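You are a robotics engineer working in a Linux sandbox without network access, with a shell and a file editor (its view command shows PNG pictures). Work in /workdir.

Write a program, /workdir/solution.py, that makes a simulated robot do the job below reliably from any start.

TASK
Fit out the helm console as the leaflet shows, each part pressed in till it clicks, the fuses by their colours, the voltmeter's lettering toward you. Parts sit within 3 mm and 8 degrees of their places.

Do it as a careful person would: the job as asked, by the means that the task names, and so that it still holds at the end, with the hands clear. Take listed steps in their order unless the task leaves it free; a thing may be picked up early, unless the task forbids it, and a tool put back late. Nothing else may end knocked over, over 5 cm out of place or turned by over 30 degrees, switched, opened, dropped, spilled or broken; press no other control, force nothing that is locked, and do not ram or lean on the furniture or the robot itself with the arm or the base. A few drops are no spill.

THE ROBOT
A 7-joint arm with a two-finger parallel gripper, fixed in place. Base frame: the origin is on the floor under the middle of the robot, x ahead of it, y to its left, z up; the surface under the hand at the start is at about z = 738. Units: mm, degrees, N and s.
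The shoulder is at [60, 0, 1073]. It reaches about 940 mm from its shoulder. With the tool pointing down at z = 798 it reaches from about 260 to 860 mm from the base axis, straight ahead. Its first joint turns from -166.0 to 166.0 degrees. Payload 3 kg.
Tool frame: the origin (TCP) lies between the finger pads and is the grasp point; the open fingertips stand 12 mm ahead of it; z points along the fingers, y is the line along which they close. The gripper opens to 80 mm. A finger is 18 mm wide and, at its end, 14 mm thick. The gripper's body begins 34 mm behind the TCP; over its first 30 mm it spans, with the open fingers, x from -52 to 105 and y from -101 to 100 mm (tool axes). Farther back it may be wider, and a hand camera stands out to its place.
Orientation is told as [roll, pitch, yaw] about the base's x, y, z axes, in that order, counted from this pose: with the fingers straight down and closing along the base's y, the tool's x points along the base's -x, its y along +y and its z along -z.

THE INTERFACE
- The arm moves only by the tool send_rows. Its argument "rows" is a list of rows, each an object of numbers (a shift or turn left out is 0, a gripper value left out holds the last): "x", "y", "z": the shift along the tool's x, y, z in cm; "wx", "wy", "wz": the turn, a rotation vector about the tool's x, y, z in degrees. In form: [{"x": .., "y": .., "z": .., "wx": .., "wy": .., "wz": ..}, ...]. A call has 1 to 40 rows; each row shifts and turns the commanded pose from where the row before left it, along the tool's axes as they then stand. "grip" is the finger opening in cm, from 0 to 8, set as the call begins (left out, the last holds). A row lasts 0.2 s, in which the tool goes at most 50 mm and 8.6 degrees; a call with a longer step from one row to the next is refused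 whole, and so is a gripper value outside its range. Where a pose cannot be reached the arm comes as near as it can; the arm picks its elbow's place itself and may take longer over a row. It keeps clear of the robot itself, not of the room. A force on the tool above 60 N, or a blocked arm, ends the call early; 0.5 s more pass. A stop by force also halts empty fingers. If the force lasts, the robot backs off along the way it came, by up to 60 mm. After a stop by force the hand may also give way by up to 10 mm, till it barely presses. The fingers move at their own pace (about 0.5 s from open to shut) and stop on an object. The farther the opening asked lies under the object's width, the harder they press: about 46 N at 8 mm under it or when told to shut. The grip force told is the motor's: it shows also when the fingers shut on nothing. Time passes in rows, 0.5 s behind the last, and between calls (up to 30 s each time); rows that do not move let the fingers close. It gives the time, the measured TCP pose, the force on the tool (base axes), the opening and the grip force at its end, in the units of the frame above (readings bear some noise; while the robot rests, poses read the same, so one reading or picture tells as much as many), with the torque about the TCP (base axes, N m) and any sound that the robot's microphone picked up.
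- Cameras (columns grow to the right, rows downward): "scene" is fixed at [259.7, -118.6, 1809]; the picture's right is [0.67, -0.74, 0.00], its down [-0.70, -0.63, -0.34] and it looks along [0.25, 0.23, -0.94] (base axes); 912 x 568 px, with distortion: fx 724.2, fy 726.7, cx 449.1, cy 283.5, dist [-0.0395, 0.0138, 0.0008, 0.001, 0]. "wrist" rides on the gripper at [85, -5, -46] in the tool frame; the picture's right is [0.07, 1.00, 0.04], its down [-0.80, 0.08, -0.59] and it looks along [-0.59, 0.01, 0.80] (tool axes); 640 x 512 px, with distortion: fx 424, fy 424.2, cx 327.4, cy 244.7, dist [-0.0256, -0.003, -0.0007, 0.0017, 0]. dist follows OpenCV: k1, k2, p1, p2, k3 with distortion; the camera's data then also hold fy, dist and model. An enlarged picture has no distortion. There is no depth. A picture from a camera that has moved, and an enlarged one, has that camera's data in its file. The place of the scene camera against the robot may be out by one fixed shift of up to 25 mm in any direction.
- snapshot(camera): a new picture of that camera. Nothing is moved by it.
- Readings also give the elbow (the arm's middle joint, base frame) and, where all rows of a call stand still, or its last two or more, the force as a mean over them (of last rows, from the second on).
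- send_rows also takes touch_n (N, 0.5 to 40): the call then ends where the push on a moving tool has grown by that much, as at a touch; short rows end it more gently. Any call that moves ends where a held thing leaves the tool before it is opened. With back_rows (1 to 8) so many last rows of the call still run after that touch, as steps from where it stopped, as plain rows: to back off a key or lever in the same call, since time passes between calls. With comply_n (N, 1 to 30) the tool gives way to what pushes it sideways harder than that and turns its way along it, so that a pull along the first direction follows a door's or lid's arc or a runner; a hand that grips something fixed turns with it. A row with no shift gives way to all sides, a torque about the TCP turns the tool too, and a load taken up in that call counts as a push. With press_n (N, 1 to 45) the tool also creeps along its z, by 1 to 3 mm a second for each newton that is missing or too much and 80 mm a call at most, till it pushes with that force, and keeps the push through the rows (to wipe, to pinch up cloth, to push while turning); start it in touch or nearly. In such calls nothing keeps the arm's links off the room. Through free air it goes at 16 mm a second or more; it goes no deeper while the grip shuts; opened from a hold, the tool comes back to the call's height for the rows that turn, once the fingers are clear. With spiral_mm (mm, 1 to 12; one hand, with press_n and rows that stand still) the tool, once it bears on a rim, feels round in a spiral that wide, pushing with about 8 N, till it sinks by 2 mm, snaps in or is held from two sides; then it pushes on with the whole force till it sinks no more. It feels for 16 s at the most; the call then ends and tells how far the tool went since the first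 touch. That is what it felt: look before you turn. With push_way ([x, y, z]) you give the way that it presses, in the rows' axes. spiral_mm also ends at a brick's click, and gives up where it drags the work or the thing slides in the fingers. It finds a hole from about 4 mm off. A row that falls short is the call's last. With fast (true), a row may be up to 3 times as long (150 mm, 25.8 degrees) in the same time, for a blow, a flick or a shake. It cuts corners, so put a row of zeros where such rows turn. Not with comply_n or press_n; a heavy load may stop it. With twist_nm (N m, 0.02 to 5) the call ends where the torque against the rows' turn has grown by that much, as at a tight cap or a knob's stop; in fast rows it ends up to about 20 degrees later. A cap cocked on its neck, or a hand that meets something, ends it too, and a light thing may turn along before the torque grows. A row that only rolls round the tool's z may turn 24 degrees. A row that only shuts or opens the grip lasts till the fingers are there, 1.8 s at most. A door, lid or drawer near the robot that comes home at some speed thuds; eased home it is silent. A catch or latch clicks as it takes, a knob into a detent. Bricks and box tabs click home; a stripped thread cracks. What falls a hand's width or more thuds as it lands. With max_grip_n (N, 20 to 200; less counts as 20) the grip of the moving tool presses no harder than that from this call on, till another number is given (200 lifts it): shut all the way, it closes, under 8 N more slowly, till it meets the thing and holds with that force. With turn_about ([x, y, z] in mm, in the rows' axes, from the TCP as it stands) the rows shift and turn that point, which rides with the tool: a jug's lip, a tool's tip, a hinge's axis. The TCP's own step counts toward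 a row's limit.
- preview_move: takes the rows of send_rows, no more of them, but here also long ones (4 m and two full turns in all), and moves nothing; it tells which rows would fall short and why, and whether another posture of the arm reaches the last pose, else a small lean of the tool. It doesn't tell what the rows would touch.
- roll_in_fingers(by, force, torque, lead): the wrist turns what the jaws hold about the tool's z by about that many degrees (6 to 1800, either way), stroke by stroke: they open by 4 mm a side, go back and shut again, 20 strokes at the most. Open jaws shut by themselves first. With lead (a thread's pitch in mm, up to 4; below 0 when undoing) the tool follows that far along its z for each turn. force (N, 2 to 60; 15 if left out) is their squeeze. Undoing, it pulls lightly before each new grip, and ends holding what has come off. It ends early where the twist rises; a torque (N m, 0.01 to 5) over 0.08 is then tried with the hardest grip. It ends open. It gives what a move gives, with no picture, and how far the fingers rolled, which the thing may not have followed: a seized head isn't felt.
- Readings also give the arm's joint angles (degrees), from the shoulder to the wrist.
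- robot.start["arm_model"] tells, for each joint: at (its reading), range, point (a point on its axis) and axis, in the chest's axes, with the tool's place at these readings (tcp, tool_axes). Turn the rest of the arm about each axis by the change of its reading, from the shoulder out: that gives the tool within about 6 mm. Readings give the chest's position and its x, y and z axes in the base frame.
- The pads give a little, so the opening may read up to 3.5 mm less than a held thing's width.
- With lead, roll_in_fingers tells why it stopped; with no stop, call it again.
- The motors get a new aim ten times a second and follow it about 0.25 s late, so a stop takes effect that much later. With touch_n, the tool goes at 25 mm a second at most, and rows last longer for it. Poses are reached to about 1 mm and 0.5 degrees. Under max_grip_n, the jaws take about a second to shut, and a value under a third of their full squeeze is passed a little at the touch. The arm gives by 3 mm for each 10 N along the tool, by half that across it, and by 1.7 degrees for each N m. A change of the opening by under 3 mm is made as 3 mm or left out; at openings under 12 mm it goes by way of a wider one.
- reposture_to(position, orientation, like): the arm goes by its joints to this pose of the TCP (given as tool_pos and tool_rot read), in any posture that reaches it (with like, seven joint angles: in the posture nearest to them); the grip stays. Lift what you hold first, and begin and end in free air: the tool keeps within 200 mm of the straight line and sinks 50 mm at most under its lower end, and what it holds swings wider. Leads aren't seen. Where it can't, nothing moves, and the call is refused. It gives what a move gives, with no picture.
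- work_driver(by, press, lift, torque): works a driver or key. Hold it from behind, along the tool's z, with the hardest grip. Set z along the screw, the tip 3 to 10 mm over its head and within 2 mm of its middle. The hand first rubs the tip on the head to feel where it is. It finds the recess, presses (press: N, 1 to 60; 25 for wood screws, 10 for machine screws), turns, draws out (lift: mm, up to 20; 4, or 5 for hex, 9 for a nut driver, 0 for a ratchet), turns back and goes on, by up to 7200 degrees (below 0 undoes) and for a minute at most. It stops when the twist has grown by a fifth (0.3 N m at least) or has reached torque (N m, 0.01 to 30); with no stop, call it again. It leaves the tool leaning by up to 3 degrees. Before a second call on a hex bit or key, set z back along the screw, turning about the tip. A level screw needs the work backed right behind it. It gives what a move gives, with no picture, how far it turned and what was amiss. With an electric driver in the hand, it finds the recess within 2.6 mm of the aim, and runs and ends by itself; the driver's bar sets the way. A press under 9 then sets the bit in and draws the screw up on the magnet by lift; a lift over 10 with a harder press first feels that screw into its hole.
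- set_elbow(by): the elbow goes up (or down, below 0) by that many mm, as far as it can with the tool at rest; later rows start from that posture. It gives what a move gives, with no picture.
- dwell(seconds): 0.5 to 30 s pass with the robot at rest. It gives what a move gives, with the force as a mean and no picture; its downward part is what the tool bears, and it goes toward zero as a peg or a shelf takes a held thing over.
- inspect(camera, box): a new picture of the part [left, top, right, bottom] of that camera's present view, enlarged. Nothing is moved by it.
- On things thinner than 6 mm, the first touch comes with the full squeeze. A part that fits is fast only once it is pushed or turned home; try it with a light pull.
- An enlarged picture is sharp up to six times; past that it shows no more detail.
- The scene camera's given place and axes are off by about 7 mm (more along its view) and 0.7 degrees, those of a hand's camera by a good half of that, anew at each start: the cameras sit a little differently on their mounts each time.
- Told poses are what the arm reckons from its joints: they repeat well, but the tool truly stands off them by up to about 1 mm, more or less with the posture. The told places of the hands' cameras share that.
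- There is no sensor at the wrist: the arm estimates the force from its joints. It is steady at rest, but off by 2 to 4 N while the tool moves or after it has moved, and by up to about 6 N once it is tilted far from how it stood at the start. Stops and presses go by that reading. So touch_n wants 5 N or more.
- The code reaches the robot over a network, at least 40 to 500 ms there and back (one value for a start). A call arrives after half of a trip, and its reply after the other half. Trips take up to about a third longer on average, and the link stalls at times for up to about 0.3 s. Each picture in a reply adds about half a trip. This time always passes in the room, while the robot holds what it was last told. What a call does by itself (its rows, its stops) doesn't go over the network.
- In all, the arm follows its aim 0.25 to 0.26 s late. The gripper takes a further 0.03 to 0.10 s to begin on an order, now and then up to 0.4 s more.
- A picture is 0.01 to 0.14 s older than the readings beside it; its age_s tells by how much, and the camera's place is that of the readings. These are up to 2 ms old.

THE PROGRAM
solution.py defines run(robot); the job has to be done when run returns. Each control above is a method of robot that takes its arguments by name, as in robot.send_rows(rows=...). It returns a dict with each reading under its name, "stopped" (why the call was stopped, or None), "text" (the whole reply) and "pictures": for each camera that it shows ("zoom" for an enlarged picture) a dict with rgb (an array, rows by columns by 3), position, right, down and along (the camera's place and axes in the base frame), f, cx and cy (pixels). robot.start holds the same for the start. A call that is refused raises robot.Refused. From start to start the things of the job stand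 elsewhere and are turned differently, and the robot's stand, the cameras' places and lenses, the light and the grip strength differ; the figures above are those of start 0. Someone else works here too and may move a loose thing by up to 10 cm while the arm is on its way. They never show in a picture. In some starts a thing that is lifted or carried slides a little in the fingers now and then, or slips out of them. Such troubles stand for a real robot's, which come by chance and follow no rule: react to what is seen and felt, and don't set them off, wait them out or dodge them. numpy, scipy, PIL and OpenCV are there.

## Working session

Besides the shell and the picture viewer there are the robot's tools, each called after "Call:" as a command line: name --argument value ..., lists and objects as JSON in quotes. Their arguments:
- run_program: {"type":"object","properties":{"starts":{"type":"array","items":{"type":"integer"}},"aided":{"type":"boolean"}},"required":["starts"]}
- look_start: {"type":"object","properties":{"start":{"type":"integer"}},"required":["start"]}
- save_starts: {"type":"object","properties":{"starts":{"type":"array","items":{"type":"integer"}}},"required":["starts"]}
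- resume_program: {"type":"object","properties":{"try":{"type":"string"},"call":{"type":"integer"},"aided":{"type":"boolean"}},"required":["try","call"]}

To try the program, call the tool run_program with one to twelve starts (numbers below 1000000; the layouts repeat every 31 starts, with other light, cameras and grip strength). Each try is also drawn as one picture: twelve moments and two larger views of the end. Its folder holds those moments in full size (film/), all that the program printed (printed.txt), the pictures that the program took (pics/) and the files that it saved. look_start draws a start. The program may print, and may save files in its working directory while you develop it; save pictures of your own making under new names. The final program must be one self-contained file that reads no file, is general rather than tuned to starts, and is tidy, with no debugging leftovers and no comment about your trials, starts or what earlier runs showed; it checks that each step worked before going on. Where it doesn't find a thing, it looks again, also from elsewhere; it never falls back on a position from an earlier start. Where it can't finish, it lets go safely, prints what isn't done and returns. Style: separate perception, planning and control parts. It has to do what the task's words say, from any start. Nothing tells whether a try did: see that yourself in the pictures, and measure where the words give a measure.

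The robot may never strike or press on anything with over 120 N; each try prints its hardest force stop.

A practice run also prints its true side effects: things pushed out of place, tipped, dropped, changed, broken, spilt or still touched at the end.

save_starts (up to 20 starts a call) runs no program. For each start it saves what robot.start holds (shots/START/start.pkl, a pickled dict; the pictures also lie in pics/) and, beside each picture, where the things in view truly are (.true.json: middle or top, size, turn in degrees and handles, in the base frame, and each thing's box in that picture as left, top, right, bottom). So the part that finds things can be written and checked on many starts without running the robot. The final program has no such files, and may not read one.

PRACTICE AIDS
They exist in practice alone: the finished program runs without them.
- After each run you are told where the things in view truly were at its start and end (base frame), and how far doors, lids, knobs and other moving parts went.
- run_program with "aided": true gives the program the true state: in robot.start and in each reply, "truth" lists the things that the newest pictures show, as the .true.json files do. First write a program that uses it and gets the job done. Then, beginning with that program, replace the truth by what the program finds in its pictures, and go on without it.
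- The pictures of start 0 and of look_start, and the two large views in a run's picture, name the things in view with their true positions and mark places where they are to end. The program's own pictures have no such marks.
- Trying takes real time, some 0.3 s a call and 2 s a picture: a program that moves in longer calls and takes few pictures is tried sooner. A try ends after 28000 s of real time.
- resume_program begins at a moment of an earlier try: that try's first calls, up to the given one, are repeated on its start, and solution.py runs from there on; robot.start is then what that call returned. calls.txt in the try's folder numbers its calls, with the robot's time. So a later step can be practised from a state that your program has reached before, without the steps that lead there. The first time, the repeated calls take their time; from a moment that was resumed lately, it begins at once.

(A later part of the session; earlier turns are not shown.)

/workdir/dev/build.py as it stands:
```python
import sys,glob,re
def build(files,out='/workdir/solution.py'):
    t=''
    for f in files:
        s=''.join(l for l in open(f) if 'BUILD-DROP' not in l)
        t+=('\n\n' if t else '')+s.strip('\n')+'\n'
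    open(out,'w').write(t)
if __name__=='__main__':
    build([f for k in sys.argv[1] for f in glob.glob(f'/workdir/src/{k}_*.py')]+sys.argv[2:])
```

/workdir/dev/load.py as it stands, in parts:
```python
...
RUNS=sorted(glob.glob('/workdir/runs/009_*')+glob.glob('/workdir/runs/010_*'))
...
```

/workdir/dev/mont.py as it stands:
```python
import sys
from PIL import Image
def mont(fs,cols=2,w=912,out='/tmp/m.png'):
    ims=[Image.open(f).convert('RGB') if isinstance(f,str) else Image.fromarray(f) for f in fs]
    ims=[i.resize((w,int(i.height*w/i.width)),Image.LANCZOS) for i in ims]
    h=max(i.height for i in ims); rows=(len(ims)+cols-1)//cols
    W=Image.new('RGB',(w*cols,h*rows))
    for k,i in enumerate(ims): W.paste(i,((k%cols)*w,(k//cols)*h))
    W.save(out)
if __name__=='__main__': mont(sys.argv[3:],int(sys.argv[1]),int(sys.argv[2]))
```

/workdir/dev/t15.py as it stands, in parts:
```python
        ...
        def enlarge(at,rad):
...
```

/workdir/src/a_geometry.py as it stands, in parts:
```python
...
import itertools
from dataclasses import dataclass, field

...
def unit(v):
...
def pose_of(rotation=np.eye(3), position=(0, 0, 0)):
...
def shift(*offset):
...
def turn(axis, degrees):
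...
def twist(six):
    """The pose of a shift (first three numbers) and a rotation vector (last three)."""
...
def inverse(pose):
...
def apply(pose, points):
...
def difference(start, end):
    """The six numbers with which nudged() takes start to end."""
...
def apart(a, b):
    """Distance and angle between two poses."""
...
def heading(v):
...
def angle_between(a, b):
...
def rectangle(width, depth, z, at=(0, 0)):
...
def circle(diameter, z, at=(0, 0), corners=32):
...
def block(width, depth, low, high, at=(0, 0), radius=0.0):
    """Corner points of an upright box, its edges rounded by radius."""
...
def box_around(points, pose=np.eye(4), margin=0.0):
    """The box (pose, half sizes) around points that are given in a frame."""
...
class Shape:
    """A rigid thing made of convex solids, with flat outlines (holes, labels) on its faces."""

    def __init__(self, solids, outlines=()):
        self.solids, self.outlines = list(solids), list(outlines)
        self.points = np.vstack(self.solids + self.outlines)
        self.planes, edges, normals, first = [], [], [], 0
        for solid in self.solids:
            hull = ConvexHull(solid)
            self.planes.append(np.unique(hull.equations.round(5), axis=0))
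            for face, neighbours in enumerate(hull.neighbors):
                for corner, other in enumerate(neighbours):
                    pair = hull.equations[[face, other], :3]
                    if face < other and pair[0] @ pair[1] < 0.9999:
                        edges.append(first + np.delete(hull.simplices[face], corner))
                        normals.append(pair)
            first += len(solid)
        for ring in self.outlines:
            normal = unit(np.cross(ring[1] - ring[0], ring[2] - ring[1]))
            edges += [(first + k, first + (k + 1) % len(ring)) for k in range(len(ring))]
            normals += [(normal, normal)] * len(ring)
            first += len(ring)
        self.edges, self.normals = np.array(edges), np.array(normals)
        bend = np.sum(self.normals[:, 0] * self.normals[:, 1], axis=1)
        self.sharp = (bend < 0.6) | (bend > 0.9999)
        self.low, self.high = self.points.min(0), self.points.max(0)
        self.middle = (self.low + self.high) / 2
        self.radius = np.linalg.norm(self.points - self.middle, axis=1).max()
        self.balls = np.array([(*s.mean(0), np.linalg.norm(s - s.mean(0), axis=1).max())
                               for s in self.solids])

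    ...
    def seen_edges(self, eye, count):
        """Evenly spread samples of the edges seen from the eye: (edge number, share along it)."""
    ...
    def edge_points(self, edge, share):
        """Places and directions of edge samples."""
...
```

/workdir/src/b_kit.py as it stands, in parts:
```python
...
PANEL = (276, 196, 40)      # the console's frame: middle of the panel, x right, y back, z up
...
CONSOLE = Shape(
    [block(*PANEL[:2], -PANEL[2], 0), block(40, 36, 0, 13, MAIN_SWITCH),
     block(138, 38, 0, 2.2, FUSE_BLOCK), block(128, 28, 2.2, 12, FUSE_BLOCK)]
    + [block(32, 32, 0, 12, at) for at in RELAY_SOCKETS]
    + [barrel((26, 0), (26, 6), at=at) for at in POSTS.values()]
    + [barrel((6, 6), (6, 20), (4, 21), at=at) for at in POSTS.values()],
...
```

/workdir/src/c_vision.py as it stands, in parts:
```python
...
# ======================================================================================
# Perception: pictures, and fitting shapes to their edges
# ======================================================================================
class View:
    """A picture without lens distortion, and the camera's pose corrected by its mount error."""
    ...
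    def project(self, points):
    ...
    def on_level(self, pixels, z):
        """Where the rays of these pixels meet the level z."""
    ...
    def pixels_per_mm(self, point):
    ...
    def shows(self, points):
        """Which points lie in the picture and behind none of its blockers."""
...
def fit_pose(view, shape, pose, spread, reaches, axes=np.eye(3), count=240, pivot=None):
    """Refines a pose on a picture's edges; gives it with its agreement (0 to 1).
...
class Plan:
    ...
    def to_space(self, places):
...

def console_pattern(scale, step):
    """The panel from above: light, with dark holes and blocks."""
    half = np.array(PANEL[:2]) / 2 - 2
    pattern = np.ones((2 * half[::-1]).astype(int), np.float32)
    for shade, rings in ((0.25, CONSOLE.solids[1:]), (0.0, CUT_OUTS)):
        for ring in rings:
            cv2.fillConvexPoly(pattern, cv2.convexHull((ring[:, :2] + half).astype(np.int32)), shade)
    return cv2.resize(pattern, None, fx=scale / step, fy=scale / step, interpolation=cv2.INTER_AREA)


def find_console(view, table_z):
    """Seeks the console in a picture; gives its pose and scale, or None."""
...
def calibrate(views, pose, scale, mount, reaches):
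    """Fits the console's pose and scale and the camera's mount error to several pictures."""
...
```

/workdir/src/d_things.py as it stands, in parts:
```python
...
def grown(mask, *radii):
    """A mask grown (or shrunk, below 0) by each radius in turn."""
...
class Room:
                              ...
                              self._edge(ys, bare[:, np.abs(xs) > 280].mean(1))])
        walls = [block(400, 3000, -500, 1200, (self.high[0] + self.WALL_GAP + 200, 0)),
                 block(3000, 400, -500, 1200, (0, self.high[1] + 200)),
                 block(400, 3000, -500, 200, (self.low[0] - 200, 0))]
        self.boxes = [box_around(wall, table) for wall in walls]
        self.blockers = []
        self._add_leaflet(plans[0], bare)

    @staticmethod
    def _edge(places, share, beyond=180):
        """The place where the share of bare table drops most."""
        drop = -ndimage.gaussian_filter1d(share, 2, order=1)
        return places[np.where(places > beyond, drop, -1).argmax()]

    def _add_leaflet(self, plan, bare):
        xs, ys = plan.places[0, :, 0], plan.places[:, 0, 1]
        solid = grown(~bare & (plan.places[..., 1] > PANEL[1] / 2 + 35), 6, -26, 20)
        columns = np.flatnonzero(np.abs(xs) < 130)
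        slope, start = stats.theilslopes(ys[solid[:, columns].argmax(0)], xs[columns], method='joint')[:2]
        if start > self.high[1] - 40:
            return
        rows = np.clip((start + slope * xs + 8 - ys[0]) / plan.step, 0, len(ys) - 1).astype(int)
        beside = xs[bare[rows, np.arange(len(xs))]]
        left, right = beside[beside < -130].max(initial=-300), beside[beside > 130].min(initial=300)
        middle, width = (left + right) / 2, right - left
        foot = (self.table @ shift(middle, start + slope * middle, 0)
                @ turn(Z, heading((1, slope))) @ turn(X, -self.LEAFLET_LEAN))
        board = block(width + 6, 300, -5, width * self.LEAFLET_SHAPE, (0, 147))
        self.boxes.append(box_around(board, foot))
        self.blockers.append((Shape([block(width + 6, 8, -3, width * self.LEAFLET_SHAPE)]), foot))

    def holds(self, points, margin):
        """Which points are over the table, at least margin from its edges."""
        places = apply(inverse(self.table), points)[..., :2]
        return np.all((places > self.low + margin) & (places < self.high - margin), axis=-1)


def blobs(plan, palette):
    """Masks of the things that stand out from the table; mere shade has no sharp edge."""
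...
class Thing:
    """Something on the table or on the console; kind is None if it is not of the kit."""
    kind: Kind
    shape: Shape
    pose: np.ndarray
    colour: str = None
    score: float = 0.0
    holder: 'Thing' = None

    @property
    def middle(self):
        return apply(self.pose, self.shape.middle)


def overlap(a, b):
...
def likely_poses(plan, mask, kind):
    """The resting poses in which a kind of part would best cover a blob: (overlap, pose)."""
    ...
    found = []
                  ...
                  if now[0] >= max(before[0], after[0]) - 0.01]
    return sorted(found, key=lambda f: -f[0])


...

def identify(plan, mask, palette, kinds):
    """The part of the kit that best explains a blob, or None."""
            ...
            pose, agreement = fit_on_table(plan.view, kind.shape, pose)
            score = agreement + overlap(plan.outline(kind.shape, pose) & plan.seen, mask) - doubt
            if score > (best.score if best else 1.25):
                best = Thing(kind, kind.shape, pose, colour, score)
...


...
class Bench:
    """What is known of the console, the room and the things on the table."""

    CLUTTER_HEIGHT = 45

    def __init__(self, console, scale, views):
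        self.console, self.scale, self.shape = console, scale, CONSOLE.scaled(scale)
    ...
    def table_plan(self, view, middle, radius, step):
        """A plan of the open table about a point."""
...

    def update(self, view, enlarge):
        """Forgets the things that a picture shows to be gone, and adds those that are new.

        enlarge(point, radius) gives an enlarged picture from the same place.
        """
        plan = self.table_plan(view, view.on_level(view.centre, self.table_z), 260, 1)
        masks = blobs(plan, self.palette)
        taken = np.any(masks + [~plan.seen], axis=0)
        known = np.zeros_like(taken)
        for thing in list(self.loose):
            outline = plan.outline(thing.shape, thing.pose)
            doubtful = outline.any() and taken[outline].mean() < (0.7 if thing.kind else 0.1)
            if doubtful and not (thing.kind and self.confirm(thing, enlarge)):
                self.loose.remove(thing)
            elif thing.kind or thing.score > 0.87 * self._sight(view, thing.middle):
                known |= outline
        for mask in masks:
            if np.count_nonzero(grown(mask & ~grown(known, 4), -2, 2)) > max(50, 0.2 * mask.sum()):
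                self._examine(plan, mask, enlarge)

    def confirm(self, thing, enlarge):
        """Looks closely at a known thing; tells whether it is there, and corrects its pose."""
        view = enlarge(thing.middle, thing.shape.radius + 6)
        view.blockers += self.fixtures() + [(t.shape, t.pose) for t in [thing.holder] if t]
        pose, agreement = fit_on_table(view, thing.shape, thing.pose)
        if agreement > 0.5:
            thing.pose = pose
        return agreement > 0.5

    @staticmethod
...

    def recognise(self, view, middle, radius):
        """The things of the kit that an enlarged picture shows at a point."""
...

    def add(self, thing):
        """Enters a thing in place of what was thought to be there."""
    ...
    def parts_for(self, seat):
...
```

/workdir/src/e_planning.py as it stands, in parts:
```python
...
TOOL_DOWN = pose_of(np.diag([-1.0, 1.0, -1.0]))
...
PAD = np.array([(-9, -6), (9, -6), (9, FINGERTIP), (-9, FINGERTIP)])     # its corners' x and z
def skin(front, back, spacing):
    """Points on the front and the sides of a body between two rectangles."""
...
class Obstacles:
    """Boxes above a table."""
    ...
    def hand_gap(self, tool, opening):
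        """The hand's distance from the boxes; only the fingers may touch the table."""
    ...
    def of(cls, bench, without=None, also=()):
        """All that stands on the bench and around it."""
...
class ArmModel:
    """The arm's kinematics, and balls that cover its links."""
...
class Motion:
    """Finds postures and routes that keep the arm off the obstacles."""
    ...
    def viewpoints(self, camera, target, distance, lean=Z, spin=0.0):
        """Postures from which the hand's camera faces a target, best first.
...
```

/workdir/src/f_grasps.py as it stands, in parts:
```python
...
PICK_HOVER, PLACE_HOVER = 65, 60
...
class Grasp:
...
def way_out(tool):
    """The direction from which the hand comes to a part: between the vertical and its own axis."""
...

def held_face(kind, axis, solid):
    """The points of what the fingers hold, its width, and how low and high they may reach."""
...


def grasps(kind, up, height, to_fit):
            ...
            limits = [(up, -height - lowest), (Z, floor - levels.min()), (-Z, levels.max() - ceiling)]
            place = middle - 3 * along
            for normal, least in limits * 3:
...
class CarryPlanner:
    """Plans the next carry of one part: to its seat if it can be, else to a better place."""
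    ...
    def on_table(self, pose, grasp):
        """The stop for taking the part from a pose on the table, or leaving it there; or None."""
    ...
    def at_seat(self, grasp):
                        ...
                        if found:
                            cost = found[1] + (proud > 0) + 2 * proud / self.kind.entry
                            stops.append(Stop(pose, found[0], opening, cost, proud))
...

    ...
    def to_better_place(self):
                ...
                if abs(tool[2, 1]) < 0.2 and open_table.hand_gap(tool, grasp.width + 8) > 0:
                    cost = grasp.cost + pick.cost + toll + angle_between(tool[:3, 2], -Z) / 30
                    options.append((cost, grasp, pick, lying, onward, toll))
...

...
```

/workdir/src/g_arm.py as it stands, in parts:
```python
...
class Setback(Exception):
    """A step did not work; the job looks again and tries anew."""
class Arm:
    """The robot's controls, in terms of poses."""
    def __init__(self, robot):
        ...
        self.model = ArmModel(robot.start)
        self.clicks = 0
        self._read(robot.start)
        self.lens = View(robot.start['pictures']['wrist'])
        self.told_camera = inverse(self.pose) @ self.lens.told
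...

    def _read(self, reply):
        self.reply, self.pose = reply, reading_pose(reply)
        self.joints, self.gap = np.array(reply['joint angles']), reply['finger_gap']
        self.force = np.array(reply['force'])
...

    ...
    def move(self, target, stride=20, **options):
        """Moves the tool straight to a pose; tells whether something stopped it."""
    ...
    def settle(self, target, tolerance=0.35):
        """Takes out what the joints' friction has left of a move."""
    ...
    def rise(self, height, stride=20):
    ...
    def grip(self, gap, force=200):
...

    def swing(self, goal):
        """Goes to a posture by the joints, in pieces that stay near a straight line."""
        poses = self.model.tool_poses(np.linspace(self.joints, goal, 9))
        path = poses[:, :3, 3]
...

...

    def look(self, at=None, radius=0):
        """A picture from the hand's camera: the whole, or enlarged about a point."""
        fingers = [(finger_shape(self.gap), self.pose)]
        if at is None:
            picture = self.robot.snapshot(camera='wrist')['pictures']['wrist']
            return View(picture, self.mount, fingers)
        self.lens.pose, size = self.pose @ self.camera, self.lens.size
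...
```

View /tmp/m.png

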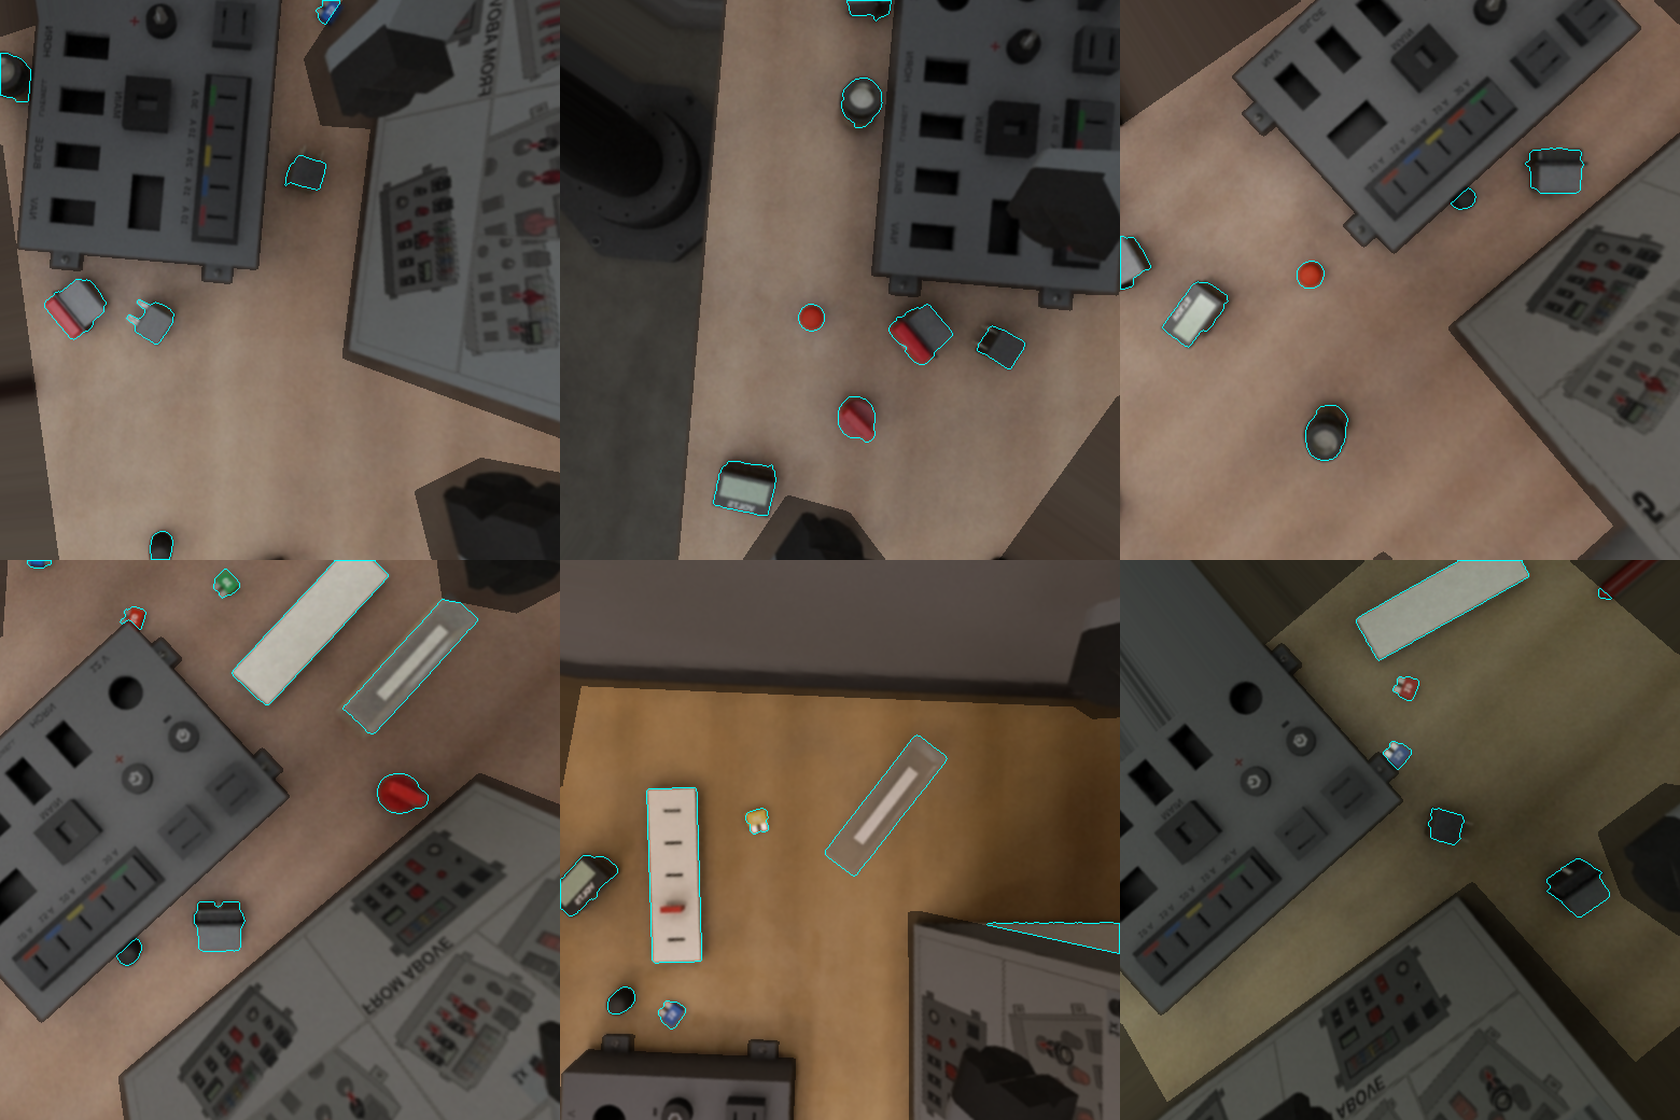

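```bash
cd /workdir; python3 - <<'E'
s=open('src/d_things.py').read()
s=s.replace('''        self.blockers.append((Shape([block(width + 6, 8, -3, width * self.LEAFLET_SHAPE)]), foot))
''','''        heel = apply(turn(X, self.LEAFLET_LEAN), rectangle(width + 6, 1, 0, (0, width / 2)))
        sheet = block(width + 6, 8, -3, width * self.LEAFLET_SHAPE)
        self.blockers.append((Shape([np.vstack([sheet, heel])]), foot))
''')
s=s.replace("""    holder: 'Thing' = None
""","""    holder: 'Thing' = None
    sight: float = 0.0      # how good the picture was in which it was examined
""").replace("    score: float = 0.0\n","    score: float = 0.0      # how well its shape fitted, up to 2\n")
a=s.index("    def update(self"); b=s.index("    def confirm(")
s=s[:a]+'''    def update(self, view, enlarge):
        """Forgets the things that a picture shows to be gone, and adds those that are new.

        enlarge(point, radius) gives an enlarged picture from the same place.
        """
        reach = 1.15 * (view.eye[2] - self.table_z)
        ahead = (view.on_level(view.centre, self.table_z) - view.eye) * (1, 1, 0)
        middle = view.eye + unit(ahead) * min(np.linalg.norm(ahead), reach / 2)
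        plan = self.table_plan(view, middle, min(260, reach), 1)
        plan.seen &= np.linalg.norm((plan.to_space(plan.places) - view.eye)[..., :2], axis=2) < reach
        plan.seen[[0, -1]] = plan.seen[:, [0, -1]] = False
        masks = blobs(plan, self.palette)
        taken = np.any(masks + [~plan.seen], axis=0)
        known = np.zeros_like(taken)
        for thing in list(self.loose):
            outline = plan.outline(thing.shape, thing.pose)
            if not outline.any():
                continue
            inside = not (outline[[0, -1]].any() or outline[:, [0, -1]].any())
            doubtful = inside and taken[outline].mean() < (0.7 if thing.kind else 0.1)
            if doubtful and not (thing.kind and self.confirm(thing, enlarge)):
                self.loose.remove(thing)
            elif thing.score > 1.5 or thing.sight > 0.87 * self._sight(plan, outline):
                known |= outline
        for mask in masks:
            if np.count_nonzero(grown(mask & ~grown(known, 4), -2, 2)) > max(50, 0.2 * mask.sum()):
                self._examine(plan, mask, enlarge)

'''+s[b:]
a=s.index("    @staticmethod\n    def _sight("); b=s.index("    def recognise(")
s=s[:a]+'''    @staticmethod
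    def _sight(plan, mask):
        """How well a blob is seen: the nearer, the steeper and the less hidden, the better."""
        point = plan.to_space(plan.places[mask].mean(0))
        rim = grown(np.pad(mask, 5), 5) & ~np.pad(mask, 5)
        openness = max(0, np.pad(plan.seen, 5)[rim].mean() - 0.5) * 2
        return plan.view.pixels_per_mm(point) * unit(plan.view.eye - point)[2] ** 2 * openness

    def _examine(self, plan, mask, enlarge):
        places, sight = plan.places[mask].astype(np.float32), self._sight(plan, mask)
        middle, radius = cv2.minEnclosingCircle(places)
        middle, found = plan.to_space(np.array(middle)), []
        if sight and radius < 110:
            found = self.recognise(enlarge(middle, radius + 14), middle, radius + 14)
        if not found:
            at, size, yaw = cv2.minAreaRect(places)
            found = [Thing(None, Shape([block(*np.add(size, 1), 0, min(max(size), 45))]),
                           plan.frame @ shift(at, 0) @ turn(Z, yaw))]
        for thing in found:
            thing.sight = sight
            self.add(thing)

'''+s[b:]
s=s.replace('''    CLUTTER_HEIGHT = 45

''','')
s=s.replace('''            score = agreement + overlap(plan.outline(kind.shape, pose) & plan.seen, mask) - doubt
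''','''            outline = plan.outline(kind.shape, pose)
            hidden = 1 - overlap(outline, outline & plan.seen)
            score = agreement + overlap(outline & plan.seen, mask) - doubt - 0.6 * hidden
''')
open('src/d_things.py','w').write(s)

s=open('src/f_grasps.py').read()
a=s.index("            place = middle - 3 * along"); b=s.index("    return sorted(found")
s=s[:a]+'''            for aside in (0, -6, 6) if abs(lean) <= 20 and not to_fit else (0,):
                place = middle - 3 * along + aside * axes[:, 0]
                for normal, least in limits * 3:
                    slide = normal - closing * normal[axis]
                    place = place + slide * max(0, least - normal @ place) / max(slide @ slide, 0.1)
                outline = cv2.convexHull(((face - place) @ axes[:, ::2]).astype(np.float32))
                area = cv2.intersectConvexConvex(outline, PAD.astype(np.float32))[0]
                share = area / min(cv2.contourArea(outline), 200)
                if share > 0.25 and all(normal @ place > least - 0.1 for normal, least in limits):
                    cost = (abs(lean) / 30 + 2 * max(0, 0.8 - share) + 0.1 * rank + abs(aside) / 8
                            + (solid is None) * (2 if thin else 0.5))
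                    found += [Grasp(turn(Z, spin) @ pose_of(axes, place), width, cost, thin)
                              for spin in spins]
'''+s[b:]
open('src/f_grasps.py','w').write(s)
E
cat > src/h_job.py <<'E'
from g_arm import *  # BUILD-DROP
from f_grasps import *  # BUILD-DROP


# ======================================================================================
# Control: looking over the bench
# ======================================================================================

class Scout:
    """Carries the camera about, to measure the console and the room and to find the parts."""

    def __init__(self, arm):
        self.arm, self.bench, self.first_guess = arm, None, None

    def motion(self):
        return Motion(self.arm.model, Obstacles.of(self.bench) if self.bench else self.first_guess)

    def travel(self, posture):
        """Goes to a posture by a clear route; tells whether there was one."""
        route = self.motion().route(self.arm.joints, posture, self.arm.gap, self.arm.load())
        for stop in route or ():
            self.arm.swing(stop)
        return route is not None

    def look(self, eye, target, spin=0.0):
        """A picture of a target from as near a wanted place as the arm gets, or None."""
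        postures = self.motion().viewpoints(self.arm.camera, target, np.linalg.norm(eye - target),
                                            eye - target, spin)
        return self.arm.look() if any(map(self.travel, itertools.islice(postures, 4))) else None

    def stand_back(self, bearing, table_z):
        """Holds the hand high and near the robot, with the camera facing a bearing."""
        tool = (shift(self.arm.model.shoulder[:2], table_z + 430) @ turn(Z, bearing)
                @ shift(400, 0, 0) @ turn(Y, 12) @ TOOL_DOWN)
        for posture in self.arm.model.postures(tool)[:1]:
            self.arm.swing(posture)

    def seek_console(self):
        scene, shoulder = View(self.arm.robot.start['pictures']['scene']), self.arm.model.shoulder
        aim = heading(scene.on_level(scene.centre, ROUGH_TABLE_Z) - shoulder)
        self.stand_back(heading(self.arm.pose[:3, 3] - shoulder), ROUGH_TABLE_Z)
        for side in (0, 20, -20, 45):
            self.stand_back(aim + side, ROUGH_TABLE_Z)
            found = find_console(self.arm.look(), ROUGH_TABLE_Z)
            if found:
                return found
        raise Setback('the console was not found')

    def measure_bench(self):
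        """Finds the console, calibrates the camera on it and measures the room."""
        console, scale = self.seek_console()
        self.first_guess = Obstacles(console[2, 3] - PANEL[2], [
            box_around(CONSOLE.points * scale, console),
            box_around(block(700, 300, -PANEL[2], 220, (0, 340)), console)])

        def pictures(*wanted):
            views = [self.look(apply(console, eye), apply(console, target), spin)
                     for eye, target, spin in wanted]
            return [view for view in views if view]

        views = pictures(((0, -40, 400), (0, 0, 0), 0), ((-40, -40, 330), (0, 0, 0), -80),
                         ((-70, -70, 190), (-20, 0, 0), -35), ((70, -70, 190), (20, 0, 0), 35),
                         ((40, -40, 330), (0, 0, 0), 80))
        console, scale, self.arm.mount, agreement = calibrate(views, console, scale, self.arm.mount,
                                                              (8, 6, 4, 3, 2, 1, 1))
        if agreement < 0.5:
            raise Setback('the console could not be measured')
        views += pictures(((60, -120, 420), (380, 0, -40), 0), ((0, -120, 400), (0, 260, 20), 0),
                          ((-60, -120, 420), (-420, 0, -40), 0))
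        self.bench = Bench(console, scale, views)

    def scan(self, point, height=400, aside=(0, 0)):
        """Looks down on a point of the table and takes note of what lies there."""
        target = np.array([*point[:2], self.bench.table_z])
        view = self.look(target + (*aside, height), target)
        if view:
            self.bench.update(view, self.arm.look)

    def survey(self, enough=lambda: False, height=400, aside=(0, 0)):
        """Scans the table patch by patch, till enough has been found."""
        room, spacing = self.bench.room, 0.7 * height
        low, high = room.low + spacing / 2, room.high - (spacing / 2, 270)
        xs, ys = (np.linspace(a, b, round((b - a) / spacing) + 1) for a, b in zip(low, high))
        for column, x in enumerate(xs):
            for y in ys[::-1 if column % 2 else 1]:
                if not enough():
                    self.scan(apply(self.bench.table, (x, y, 0)), height, aside)


# ======================================================================================
# Control: taking, carrying and pressing in one part
# ======================================================================================

class Fitter:
    """Carries out the planner's carries, checking each step by eye and by feel."""

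    def __init__(self, arm, scout):
        self.arm, self.scout, self.bench = arm, scout, scout.bench

    def go(self, posture):
        if not self.scout.travel(posture):
            raise Setback('no clear way was found')

    def take(self, carry, seat):
        arm, bench, thing, grasp = self.arm, self.bench, carry.thing, carry.grasp
        arm.grip(carry.pick.opening)
        self.go(carry.pick.posture)
        bench.update(arm.look(), arm.look)
        if thing not in bench.loose or not bench.confirm(thing, arm.look):
            raise Setback('the part is not where it was seen')
        stop = CarryPlanner(arm.model, bench, thing, seat).on_table(thing.pose, grasp)
        if not stop:
            raise Setback('there is no room for the hand')
        arm.grip(stop.opening)
        tool, pose = thing.pose @ grasp.tool, thing.pose
        arm.move(shift(28 * way_out(tool)) @ tool)
        arm.settle(shift(28 * way_out(tool)) @ tool, 0.7)
        near = shift(0, 0, 3 * grasp.on_table) @ tool
        if arm.move(near, 5, touch_n=7) and apart(arm.pose, near)[0] > 2.5:
            arm.move(shift(PICK_HOVER * way_out(tool)) @ tool)
            raise Setback('the fingers met something')
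        arm.settle(near, 0.5)
        if grasp.on_table:
            arm.move(shift(0, 0, -10) @ arm.pose, 1, touch_n=6)
            pose = shift(0, 0, arm.pose[2, 3] - tool[2, 3]) @ pose
        arm.grip(0)
        if not -4 < arm.gap - grasp.width < 1.5:
            arm.grip(stop.opening)
            arm.move(shift(PICK_HOVER * way_out(tool)) @ tool)
            raise Setback('the grasp missed')
        error = difference(np.eye(4), inverse(arm.pose) @ pose @ grasp.tool) * (1, 0, 1, 0, 1, 0)
        bench.loose.remove(thing)
        arm.hold(replace(thing, pose=twist(error) @ inverse(grasp.tool), holder=None))
        arm.rise(10, 5)
        arm.move(shift(PICK_HOVER * way_out(tool)) @ tool)

    def check_hold(self):
        """Sees how the part lies in the fingers now."""
        arm, held = self.arm, self.arm.held
        if not arm.holds():
            raise Setback('the part slipped out of the fingers')
        view = arm.look(apply(arm.pose, held.middle), held.shape.radius + 3, past_load=False)
        pose, agreement = fit_in_hand(view, held.shape, arm.pose @ held.pose, arm.pose)
        if agreement > 0.4:
            held.pose = inverse(arm.pose) @ pose

    def set_down(self, carry):
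        arm, bench, held, pose = self.arm, self.bench, self.arm.held, carry.place.pose
        self.go(carry.place.posture)
        bench.update(arm.look(), arm.look)
        self.check_hold()
        tool = pose @ inverse(held.pose)
        arm.move(shift(0, 0, 10) @ tool)
        arm.move(shift(0, 0, -6) @ tool, 1.5, touch_n=6)
        bench.add(replace(held, pose=pose))
        arm.release(carry.place.opening)
        arm.move(shift(PICK_HOVER * way_out(tool)) @ arm.pose)

    def sight_console(self):
        """The console's pose as the camera sees it from here, which cancels the arm's error."""
        view, bench = self.arm.look(), self.bench
        view.blockers += [(thing.shape, thing.pose) for thing in bench.fitted]
        pose, agreement = fit_pose(view, bench.shape, bench.console, (1, 1, 0.7, 0.1, 0.1, 0.2),
                                   (2.5, 1.5, 1, 0.7), count=1500, pivot=self.arm.pose[:3, 3])
        return pose if agreement > 0.4 else bench.console

    def insert(self, carry, seat):
        """Sets the held part into its seat; tells whether it clicked."""
        arm, bench, held, kind = self.arm, self.bench, self.arm.held, seat.kind
        self.go(carry.place.posture)
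        home = self.sight_console() @ inverse(bench.console) @ carry.place.pose
        self.check_hold()
        tool, clicks = home @ inverse(held.pose), arm.clicks
        arm.move(shift(0, 0, kind.entry + 3) @ tool)
        arm.settle(shift(0, 0, kind.entry + 3) @ tool)
        arm.move(shift(0, 0, tool[2, 3] + carry.place.proud - 1.5 - arm.pose[2, 3]) @ arm.pose, 1.5,
                 touch_n=8)
        if not carry.place.proud:
            arm.push(45, tool[2, 3] - 2)
        bench.fitted.append(replace(held, pose=carry.place.pose))
        arm.release(carry.place.opening)
        arm.move(shift(PICK_HOVER * way_out(tool)) @ arm.pose)
        arm.look(home[:3, 3], kind.shape.radius + 12)
        return arm.clicks > clicks

    def press(self, thing):
        """Presses on a part with the shut fingertips; tells whether it clicked."""
        arm, clicks = self.arm, self.arm.clicks
        obstacles = Obstacles.of(self.bench, thing)
        motion, top = Motion(arm.model, obstacles), thing.pose @ shift(0, 0, thing.shape.high[2])
        tools = [top @ turn(Z, yaw) @ TOOL_DOWN for yaw in (0, 90, 180, 270)]
        options = [(found[1] + np.abs(found[0] - arm.joints).max() / 200, found[0], tool)
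                   for tool in tools if obstacles.hand_gap(tool, 0) > 2
                   and (found := motion.posture(tool, PLACE_HOVER * Z))]
        _, posture, tool = min(options, key=lambda option: option[0])
        arm.grip(0)
        self.go(posture)
        arm.look(thing.middle, thing.shape.radius + 12)
        arm.move(shift(0, 0, thing.kind.entry + 3) @ tool)
        arm.move(shift(0, 0, -2) @ tool, 2, touch_n=6)
        arm.push(52, tool[2, 3] - 3)
        arm.move(shift(0, 0, PLACE_HOVER) @ tool)
        arm.look(thing.middle, thing.shape.radius + 12)
        return arm.clicks > clicks


def run(robot):
    arm = Arm(robot)
    scout = Scout(arm)
    scout.measure_bench()
    scout.survey()
    bench, fitter = scout.bench, Fitter(arm, scout)
    for step in bench.steps:
        for seat in step:
            for _ in range(3):
                carries = (CarryPlanner(arm.model, bench, t, seat).plan() for t in bench.parts_for(seat))
                carry = next(filter(None, carries), None)
                if not carry:
                    print('no plan', seat)
                    break
                try:
                    fitter.take(carry, seat)
                    if carry.to_seat:
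                        if not fitter.insert(carry, seat):
                            fitter.press(bench.fitted[-1])
                        break
                    fitter.set_down(carry)
                except Setback as setback:
                    print(seat, setback)
                    arm.release(60)
                    scout.scan(carry.thing.middle)
E
python3 - <<'E'
s=open('/workdir/src/a_geometry.py').read().replace('dataclass, field','dataclass, replace')
open('/workdir/src/a_geometry.py','w').write(s)
s=open('/workdir/src/c_vision.py').read().replace('def console_pattern','ROUGH_TABLE_Z = 738         # as the task gives it; the true height is measured\n\n\ndef console_pattern')
open('/workdir/src/c_vision.py','w').write(s)
s=open('/workdir/src/d_things.py').read().replace('def identify(','''def fit_in_hand(view, shape, pose, tool):
    """Refines the pose of a held part, which can only slide and turn between the pads."""
    return fit_pose(view, shape, pose, (0.7, 0.4, 0.7, 0.5, 1.5, 0.5), (2, 1.2, 0.7, 0.5),
                    tool[:3, :3], 500, tool[:3, 3])


def identify(''')
open('/workdir/src/d_things.py','w').write(s)
s=open('/workdir/src/g_arm.py').read()
s=s.replace("        self.clicks = 0\n","        self.clicks = 0\n        self.held, self.held_gap = None, 0.0        # the held part's pose is in tool axes\n")
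s=s.replace('''    def swing(self''','''    def push(self, force, lowest):
        """Pushes down till something clicks, the force is reached or the tool is at a height."""
        clicks = self.clicks
        for _ in range(14):
            if self.clicks > clicks or self.force[2] > force - 3 or self.pose[2, 3] < lowest:
                break
            if self.rise(-np.clip((force - self.force[2]) / 8, 0.5, 3), 1.5):
                break

    def hold(self, thing):
        self.held, self.held_gap = thing, self.gap

    def holds(self):
        return self.held is not None and self.gap > max(0.7, self.held_gap - 2.5)

    def release(self, gap):
        self.held = None
        self.grip(gap)

    def load(self):
        """Points of the held part, in tool axes."""
        if not self.held:
            return np.zeros((0, 3))
        low, high = self.held.shape.low, self.held.shape.high
        return apply(self.held.pose, skin(*(rectangle(*(high - low)[:2], z) for z in (low[2], high[2])), 15))

    def swing(self''')
s=s.replace("def look(self, at=None, radius=0):","def look(self, at=None, radius=0, past_load=True):")
s=s.replace("""self.pose)]
        if at is None:""","""self.pose)]
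        if self.held and past_load:
            fingers.append((Shape([self.load() + 2 * unit(self.load() - self.held.middle)]), self.pose))
        if at is None:""")
open('/workdir/src/g_arm.py','w').write(s)
E
cat > dev/trace.py <<'E'
import time as _time, pickle as _pickle
np.set_printoptions(suppress=True, precision=1, linewidth=170)
_LOG = open('log.txt', 'w')
_STATE = {'pic': 0, 'call': 0}
def log(*a):
    print(f"[{_STATE['call']}]", *a, file=_LOG, flush=True)
class _Robot:
    def __init__(self, robot):
        self._r, self.start, self.Refused = robot, robot.start, robot.Refused
    def __getattr__(self, name):
        def call(**k):
            r = getattr(self._r, name)(**k)
            _STATE['call'] += 1
            if 'tool_pos' in r:
                extra = {a: b for a, b in r.items() if a not in self.start and a != 'truth' and 'mean' not in a}
                log('   ', name[:4], {a: b for a, b in k.items() if a in ('touch_n', 'press_n', 'spiral_mm', 'grip')} or '', np.array(r['tool_pos']), 'F', np.array(r['force']), 'gap', r['finger_gap'], r['stopped'] or '', extra or '')
            return r
        return call
def _wrap(owner, name, after=None, before=None):
    f = owner[name] if isinstance(owner, dict) else getattr(owner, name)
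    def g(*a, **k):
        if before: before(*a, **k)
        t = _time.process_time()
        r = f(*a, **k)
        _STATE['dt'] = round(_time.process_time() - t, 1)
        if after: after(r, *a, **k)
        return r
    owner.__setitem__(name, g) if isinstance(owner, dict) else setattr(owner, name, g)
def _overlay(view, shape, poses, tag):
    im = view.rgb.copy()
    for pose, col in zip(poses, ((255, 0, 255), (0, 255, 0))):
        p = apply(pose, shape.edge_points(*shape.seen_edges(apply(inverse(pose), view.eye), 1500 if shape.radius > 100 else 400))[0])
        for u in view.project(p[view.shows(p)]): cv2.circle(im, (u * 8).round().astype(int), 9, col, -1, cv2.LINE_AA, 3)
    cv2.putText(im, f"{_STATE['call']} {tag}", (5, 28), 0, 1, (255, 255, 0), 2)
    cv2.imwrite(f"dbg_{_STATE['call']:04d}_{tag.split()[0]}.jpg", im[..., ::-1])
def _lean(T): return round(angle_between(T[:3, 2], -Z))
def _plan(r, p):
    log('PLAN', p.seat, apply(inverse(p.bench.console), p.thing.middle), 'up', p.thing.pose[2, :3], r and (r.to_seat, 'w', round(r.grasp.width), 'lean', _lean(r.pick.pose @ r.grasp.tool), _lean(r.place.pose @ r.grasp.tool), 'cost', np.array([r.grasp.cost, r.pick.cost, r.place.cost]), 'proud', round(float(r.place.proud), 1)), _STATE['dt'], 's')
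_wrap(CarryPlanner, 'plan', _plan)
def _inhand(r, view, shape, pose, tool):
    log('INHAND', difference(np.eye(4), inverse(tool) @ r[0] @ inverse(pose) @ tool), 'origin', r[0][:3, 3] - pose[:3, 3], round(r[1], 2)); _overlay(view, shape, (pose, r[0]), 'hand %.2f' % r[1])
_wrap(globals(), 'fit_in_hand', _inhand)
_wrap(Fitter, 'sight_console', lambda r, f: log('CONSOLE', apply(r @ inverse(f.bench.console), f.arm.pose[:3, 3]) - f.arm.pose[:3, 3]))
_wrap(Bench, 'confirm', lambda r, b, t, e: log('CONFIRM', t.kind.name, r, difference(_STATE['p'], t.pose)), lambda b, t, e: _STATE.update(p=t.pose))
_wrap(Bench, 'add', lambda r, b, t: log('ADD', t.colour, t.kind and t.kind.name, apply(inverse(b.console), t.middle), round(t.score, 2), t.shape.high * 2 if not t.kind else t.pose[2, :3]))
for _n in ('take', 'set_down', 'insert', 'press'):
    _wrap(Fitter, _n, lambda r, *a, n=_n: log('END', n, r), lambda *a, n=_n: log('BEGIN', n))
_wrap(Scout, 'survey', lambda r, s, *a, **k: _pickle.dump((s.bench.console, s.bench.scale, s.arm.mount, s.arm.told_camera, s.bench.room.boxes, s.bench.room.low, s.bench.room.high,
      [(t.kind and t.kind.name, t.shape.solids, t.pose, t.colour, t.score, bool(t.holder)) for t in s.bench.loose]), open(f"bench{_STATE['call']:04d}.pkl", 'wb')))
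_wrap(Setback, '__init__', lambda r, s, *a: log('SETBACK', *a))
_run = run
def run(robot):
    _run(_Robot(robot))
    log('cpu', _time.process_time())
E
python3 dev/build.py abcdefgh dev/trace.py; cd dev; python3 t15.py 2>&1 | head -12
```

```text
start11 ['g', 'r', 'y', 'b', 'r'] [25, 5] 24 [] 20
start13 ['g', 'r', 'y', 'b', 'r'] [22, 5] 24 [] 20
start16 ['g', 'r', 'y', 'b', 'r'] [26, 3] 23 [] 21
start18 ['g', 'r', 'y', 'b', 'r'] [27, 5] 23 [] 24
start21 ['g', 'r', 'y', 'b', 'r'] [24, 5] 23 [] 26
start23 ['g', 'r', 'y', 'b', 'r'] [27, 6] 23 [] 20
start26 ['g', 'r', 'y', 'b', 'r'] [26, 6] 23 ['blue fuse'] 21
_start3 ['g', 'r', 'y', 'b', 'r'] [24, 3] 23 [] 15
```

```bash
cd /workdir/dev; cat > t18.py <<'E'
from load import *
from f_grasps import *
lean=lambda T: round(angle_between(T[:3,2],-Z))
for r in [x for x in RUNS[1:] if len(sys.argv)<2 or any(x.endswith('start'+a) for a in sys.argv[1:])]:
    b=pickle.load(open(r+'/bench.pkl','rb')); m=ArmModel(pickle.load(open('../shots/%s/start.pkl'%r.split('start')[1],'rb'))); o=[]; t0=time.time()
    for st in b.steps:
        for seat in st:
            P=b.parts_for(seat)
            if not P: continue
            th=P[0]; s=seat.kind.name[:3]+':'
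            for k in range(3):
                c=CarryPlanner(m,b,th,seat).plan()
                if not c: s+='NONE%s'%apply(inverse(b.console),th.middle)[:2].round(); break
                s+='%d>%d'%(lean(c.pick.pose@c.grasp.tool),lean(c.place.pose@c.grasp.tool))
                if c.to_seat: s+=('p%.0f'%c.place.proud if c.place.proud else '')+'(%.1f,%.1f)'%(c.pick.cost,c.place.cost); break
                s+=','; th.pose=c.place.pose; th.holder=None
            b.loose.remove(th); th.pose=b.console@shift(seat.place); b.fitted.append(th); o.append(s)
    print(r[-7:],round(time.time()-t0),' '.join(o),flush=True)
E
timeout 550 python3 t18.py
```

```text
start11 26 fus:0>0,49>38p2(0.1,2.7) fus:3>3,52>35p2(0.0,1.8) fus:NONE[444. -13.] fus:0>0,52>35p3(0.7,1.9) fus:10>77p2(0.0,1.9) cov:0>0(0.0,0.0) rel:28>62(0.2,0.1) rel:20>70(0.0,0.1) swi:10>10(0.0,0.0) vol:0>0(0.0,0.0) boo:0>0(0.0,0.0) boo:0>0,0>0(0.0,0.0) roc:10>75(1.6,0.1) roc:40>45(0.0,2.2) roc:NONE[ 18. 147.] roc:0>0,34>51(0.0,0.0) out:10>10(0.0,0.0)
start13 21 fus:52>35p3(0.2,1.9) fus:0>0,52>35p3(0.2,1.9) fus:0>0,52>35p3(0.5,1.9) fus:0>0(2.0,0.0) fus:0>0(2.0,0.0) cov:0>0(0.0,0.0) rel:28>62(0.2,0.1) rel:10>10,20>70(0.0,0.1) swi:0>0(0.0,0.0) vol:0>0(0.2,0.0) boo:0>0(0.1,0.0) boo:0>0(0.0,0.0) roc:10>75(0.0,0.1) roc:0>0,49>36(1.5,0.1) roc:0>0,20>65,0>0(0.0,0.0) roc:34>51(0.2,0.1) out:0>0(0.0,0.0)
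start16 17 fus:0>0,52>35p3(0.1,2.0) fus:NONE[209.  26.] fus:3>3,52>35p3(0.1,2.0) fus:3>3,10>77p2(0.0,1.9) fus:28>28,10>77p2(0.4,2.4) cov:0>0(0.1,0.0) rel:28>62(0.0,0.1) rel:0>0,28>62(0.0,0.1) swi:40>40(1.4,0.0) vol:0>0(0.0,0.0) boo:0>0(0.0,0.0) boo:0>0(0.0,0.0) roc:10>75(0.5,0.0) roc:28>57p11(0.9,1.9) roc:40>45,0>0(0.0,0.0) roc:34>51(0.0,0.2) out:0>0(0.0,0.0)
start18 16 fus:0>0,49>38p2(0.2,2.5) fus:0>0,52>35p3(0.0,1.9) fus:52>35p3(0.1,1.9) fus:10>77p2(1.1,1.9) fus:10>77p2(0.0,1.9) cov:NONE[169. 148.] rel:28>62(0.2,0.1) rel:10>10,34>56(0.0,0.4) swi:0>0(0.3,0.0) vol:0>0(0.0,0.0) boo:0>0(0.0,0.0) boo:20>20(0.4,0.0) roc:10>75(0.7,0.1) roc:28>57p11(0.0,2.0) roc:28>57,0>0(0.0,0.0) roc:40>45(0.1,0.0) out:10>10(0.3,0.0)
start21 20 fus:0>0,52>35p3(0.6,1.9) fus:10>10,52>35p2(0.6,1.8) fus:0>0,52>35p3(0.2,1.9) fus:3>3,10>77p2(0.0,1.8) fus:0>0(2.0,0.0) cov:0>0(0.0,0.0) rel:28>62(0.4,0.1) rel:10>80(0.0,0.1) swi:0>0,0>0,0>0, vol:0>0(0.0,0.0) boo:0>0(0.0,0.0) boo:10>10(0.0,0.0) roc:10>75(0.0,0.0) roc:34>51(0.3,0.0) roc:40>45,0>0(0.0,0.0) roc:11>11,45>40(0.1,0.1) out:0>0(0.0,0.0)
start23 42 fus:10>10,49>38p2(0.0,2.5) fus:52>35p2(0.5,1.8) fus:NONE[419. -56.] fus:3>3,10>77p2(0.0,1.9) fus:NONE[166. -25.] cov:10>80,34>56(0.0,0.0) rel:0>0,28>62(0.2,0.1) rel:10>10,40>50(0.2,0.2) swi:0>0(0.0,0.0) vol:0>0(0.0,0.0) boo:0>0(0.0,0.0) boo:0>0(0.0,0.0) roc:5>5,10>75(0.1,0.2) roc:0>0,34>51(0.1,0.1) roc:0>0,52>33,0>0(0.0,0.0) roc:10>10,49>36(0.4,0.0) out:0>0(0.0,0.0)
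start26 21 fus:0>0,52>35p3(0.4,1.9) fus:0>0,52>35p2(0.8,1.8) fus:0>0,52>35p3(0.8,2.0) fus:NONE[-618.  135.] fus:3>3,10>77p2(0.4,2.0) cov:0>0(0.0,0.0) rel:0>0,28>62(0.9,0.1) rel:10>10,28>62(0.9,0.1) swi:0>0(0.0,0.0) vol:0>0(0.0,0.0) boo:0>0(0.0,0.0) boo:0>0(0.1,0.0) roc:10>75p6(0.0,1.5) roc:34>34,34>51(0.6,0.0) roc:0>0,20>65,0>0(0.0,0.0) roc:49>36(0.2,0.1) out:0>0(0.0,0.0)
_start3 11 fus:0>0,52>35p3(0.2,2.0) fus:0>0(2.0,0.0) fus:0>0,52>35p3(0.2,2.0) fus:0>0,10>77p2(0.0,1.8) fus:10>10,49>38p2(0.8,1.9) cov:0>0(0.0,0.0) rel:28>62(1.0,0.1) rel:20>70(0.1,0.1) swi:0>0(0.0,0.0) vol:0>0(0.0,0.2) boo:0>0(0.0,0.0) boo:0>0(0.0,0.0) roc:10>75(0.7,0.0) roc:28>57p11(0.6,2.6) roc:40>45,0>0(0.0,0.0) roc:34>51(0.0,0.1) out:0>0(0.0,0.0)
```

```bash
cd /workdir; python3 - <<'E'
s=open('src/f_grasps.py').read()
s=s.replace("cost = (abs(lean) / 30 + 2 *","cost = (lean_cost(lean) + 2 *")
s=s.replace("cost = found[1] + (proud > 0) + 2 * proud / self.kind.entry","""cost = (found[1] + 0.5 * (proud > 0) + 2 * proud / self.kind.entry
                                    + lean_cost(angle_between(tool[:3, 2], -Z)))""")
s=s.replace("toll + angle_between(tool[:3, 2], -Z) / 30","toll + lean_cost(angle_between(tool[:3, 2], -Z))")
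s=s.replace("def held_face(",'''def lean_cost(lean):
    return abs(lean) / 50 + (lean / 55) ** 2


def held_face(''')
open('src/f_grasps.py','w').write(s)
s=open('src/d_things.py').read()
s=s.replace("""            score = agreement + overlap(outline & plan.seen, mask) - doubt - 0.6 * hidden
""","""            doubt += 0.6 * hidden + (0.3 if colour == 'clear' else 0.1) * (pose[2, 2] < -0.9)
            score = agreement + overlap(outline & plan.seen, mask) - doubt
""")
open('src/d_things.py','w').write(s)
E
python3 dev/build.py abcdefgh dev/trace.py
```

```text
(no output)
```

Call:
run_program --starts '[0]'

```text
start 0: the program crashed; ended at 159 s after 112 calls; force stops 0; side effects: none; picture: runs/011_start0/film.png
truly, at the start (base frame, mm): lamp rocker middle [387.0, 518.0, 749.0], turned 90.0 degrees; lamp rocker middle [510.0, 354.0, 749.0], turned -127.0 degrees; lamp rocker middle [591.0, 491.0, 749.0], turned -177.0 degrees; horn rocker middle [411.0, 105.0, 749.0], turned 39.0 degrees; voltmeter middle [383.0, 330.0, 751.0], turned 85.0 degrees; power outlet barrel middle [644.0, 395.0, 756.0], turned 62.0 degrees; main switch grip middle [706.0, 418.0, 753.0], turned 139.0 degrees; cube relay middle [394.0, 424.0, 751.0], turned -128.0 degrees; cube relay middle [470.0, 553.0, 751.0], turned 25.0 degrees; terminal boot middle [351.0, 109.0, 747.0], turned 36.0 degrees; terminal boot middle [496.0, 476.0, 747.0], turned 157.0 degrees; blade fuse middle [639.0, -160.0, 740.0], turned 179.0 degrees; blade fuse middle [641.0, -46.0, 740.0], turned 64.0 degrees; blade fuse middle [718.0, -208.0, 740.0], turned -55.0 degrees; blade fuse middle [594.0, -57.0, 740.0], turned 96.0 degrees; blade fuse middle [508.0, -41.0, 740.0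], turned -167.0 degrees
truly, at the end (base frame, mm): lamp rocker middle [387.0, 518.0, 749.0], turned 90.0 degrees; lamp rocker middle [510.0, 354.0, 749.0], turned -127.0 degrees; lamp rocker middle [591.0, 491.0, 749.0], turned -177.0 degrees; voltmeter middle [383.0, 330.0, 751.0], turned 85.0 degrees; power outlet barrel middle [644.0, 395.0, 756.0], turned 62.0 degrees; main switch grip middle [706.0, 418.0, 753.0], turned 139.0 degrees; cube relay middle [394.0, 424.0, 751.0], turned -128.0 degrees; cube relay middle [470.0, 553.0, 751.0], turned 25.0 degrees; terminal boot middle [496.0, 476.0, 747.0], turned 157.0 degrees; blade fuse middle [639.0, -160.0, 740.0], turned 179.0 degrees; blade fuse middle [641.0, -46.0, 740.0], turned 64.0 degrees; blade fuse middle [718.0, -208.0, 740.0], turned -55.0 degrees; blade fuse middle [594.0, -57.0, 740.0], turned 96.0 degrees; blade fuse middle [600.0, 133.0, 795.0], turned -87.0 degrees; fuse cover middle [398.0, -63.0, 751.0], turned -160.0 degrees; leaflet middle [858.0, 59.0, 870.0], turned -90.0 degrees
Traceback (most recent call last):
  File "solution.py", line 1790, in run
    _run(_Robot(robot))
    ~~~~^^^^^^^^^^^^^^^
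  File "solution.py", line 1729, in run
    fitter.press(bench.fitted[-1])
    ~~~~~~~~~~~~^^^^^^^^^^^^^^^^^^
  File "solution.py", line 1761, in g
    r = f(*a, **k)
  File "solution.py", line 1699, in press
    _, posture, tool = min(options, key=lambda option: option[0])
                       ~~~^^^^^^^^^^^^^^^^^^^^^^^^^^^^^^^^^^^^^^^
ValueError: min() iterable argument is empty
```

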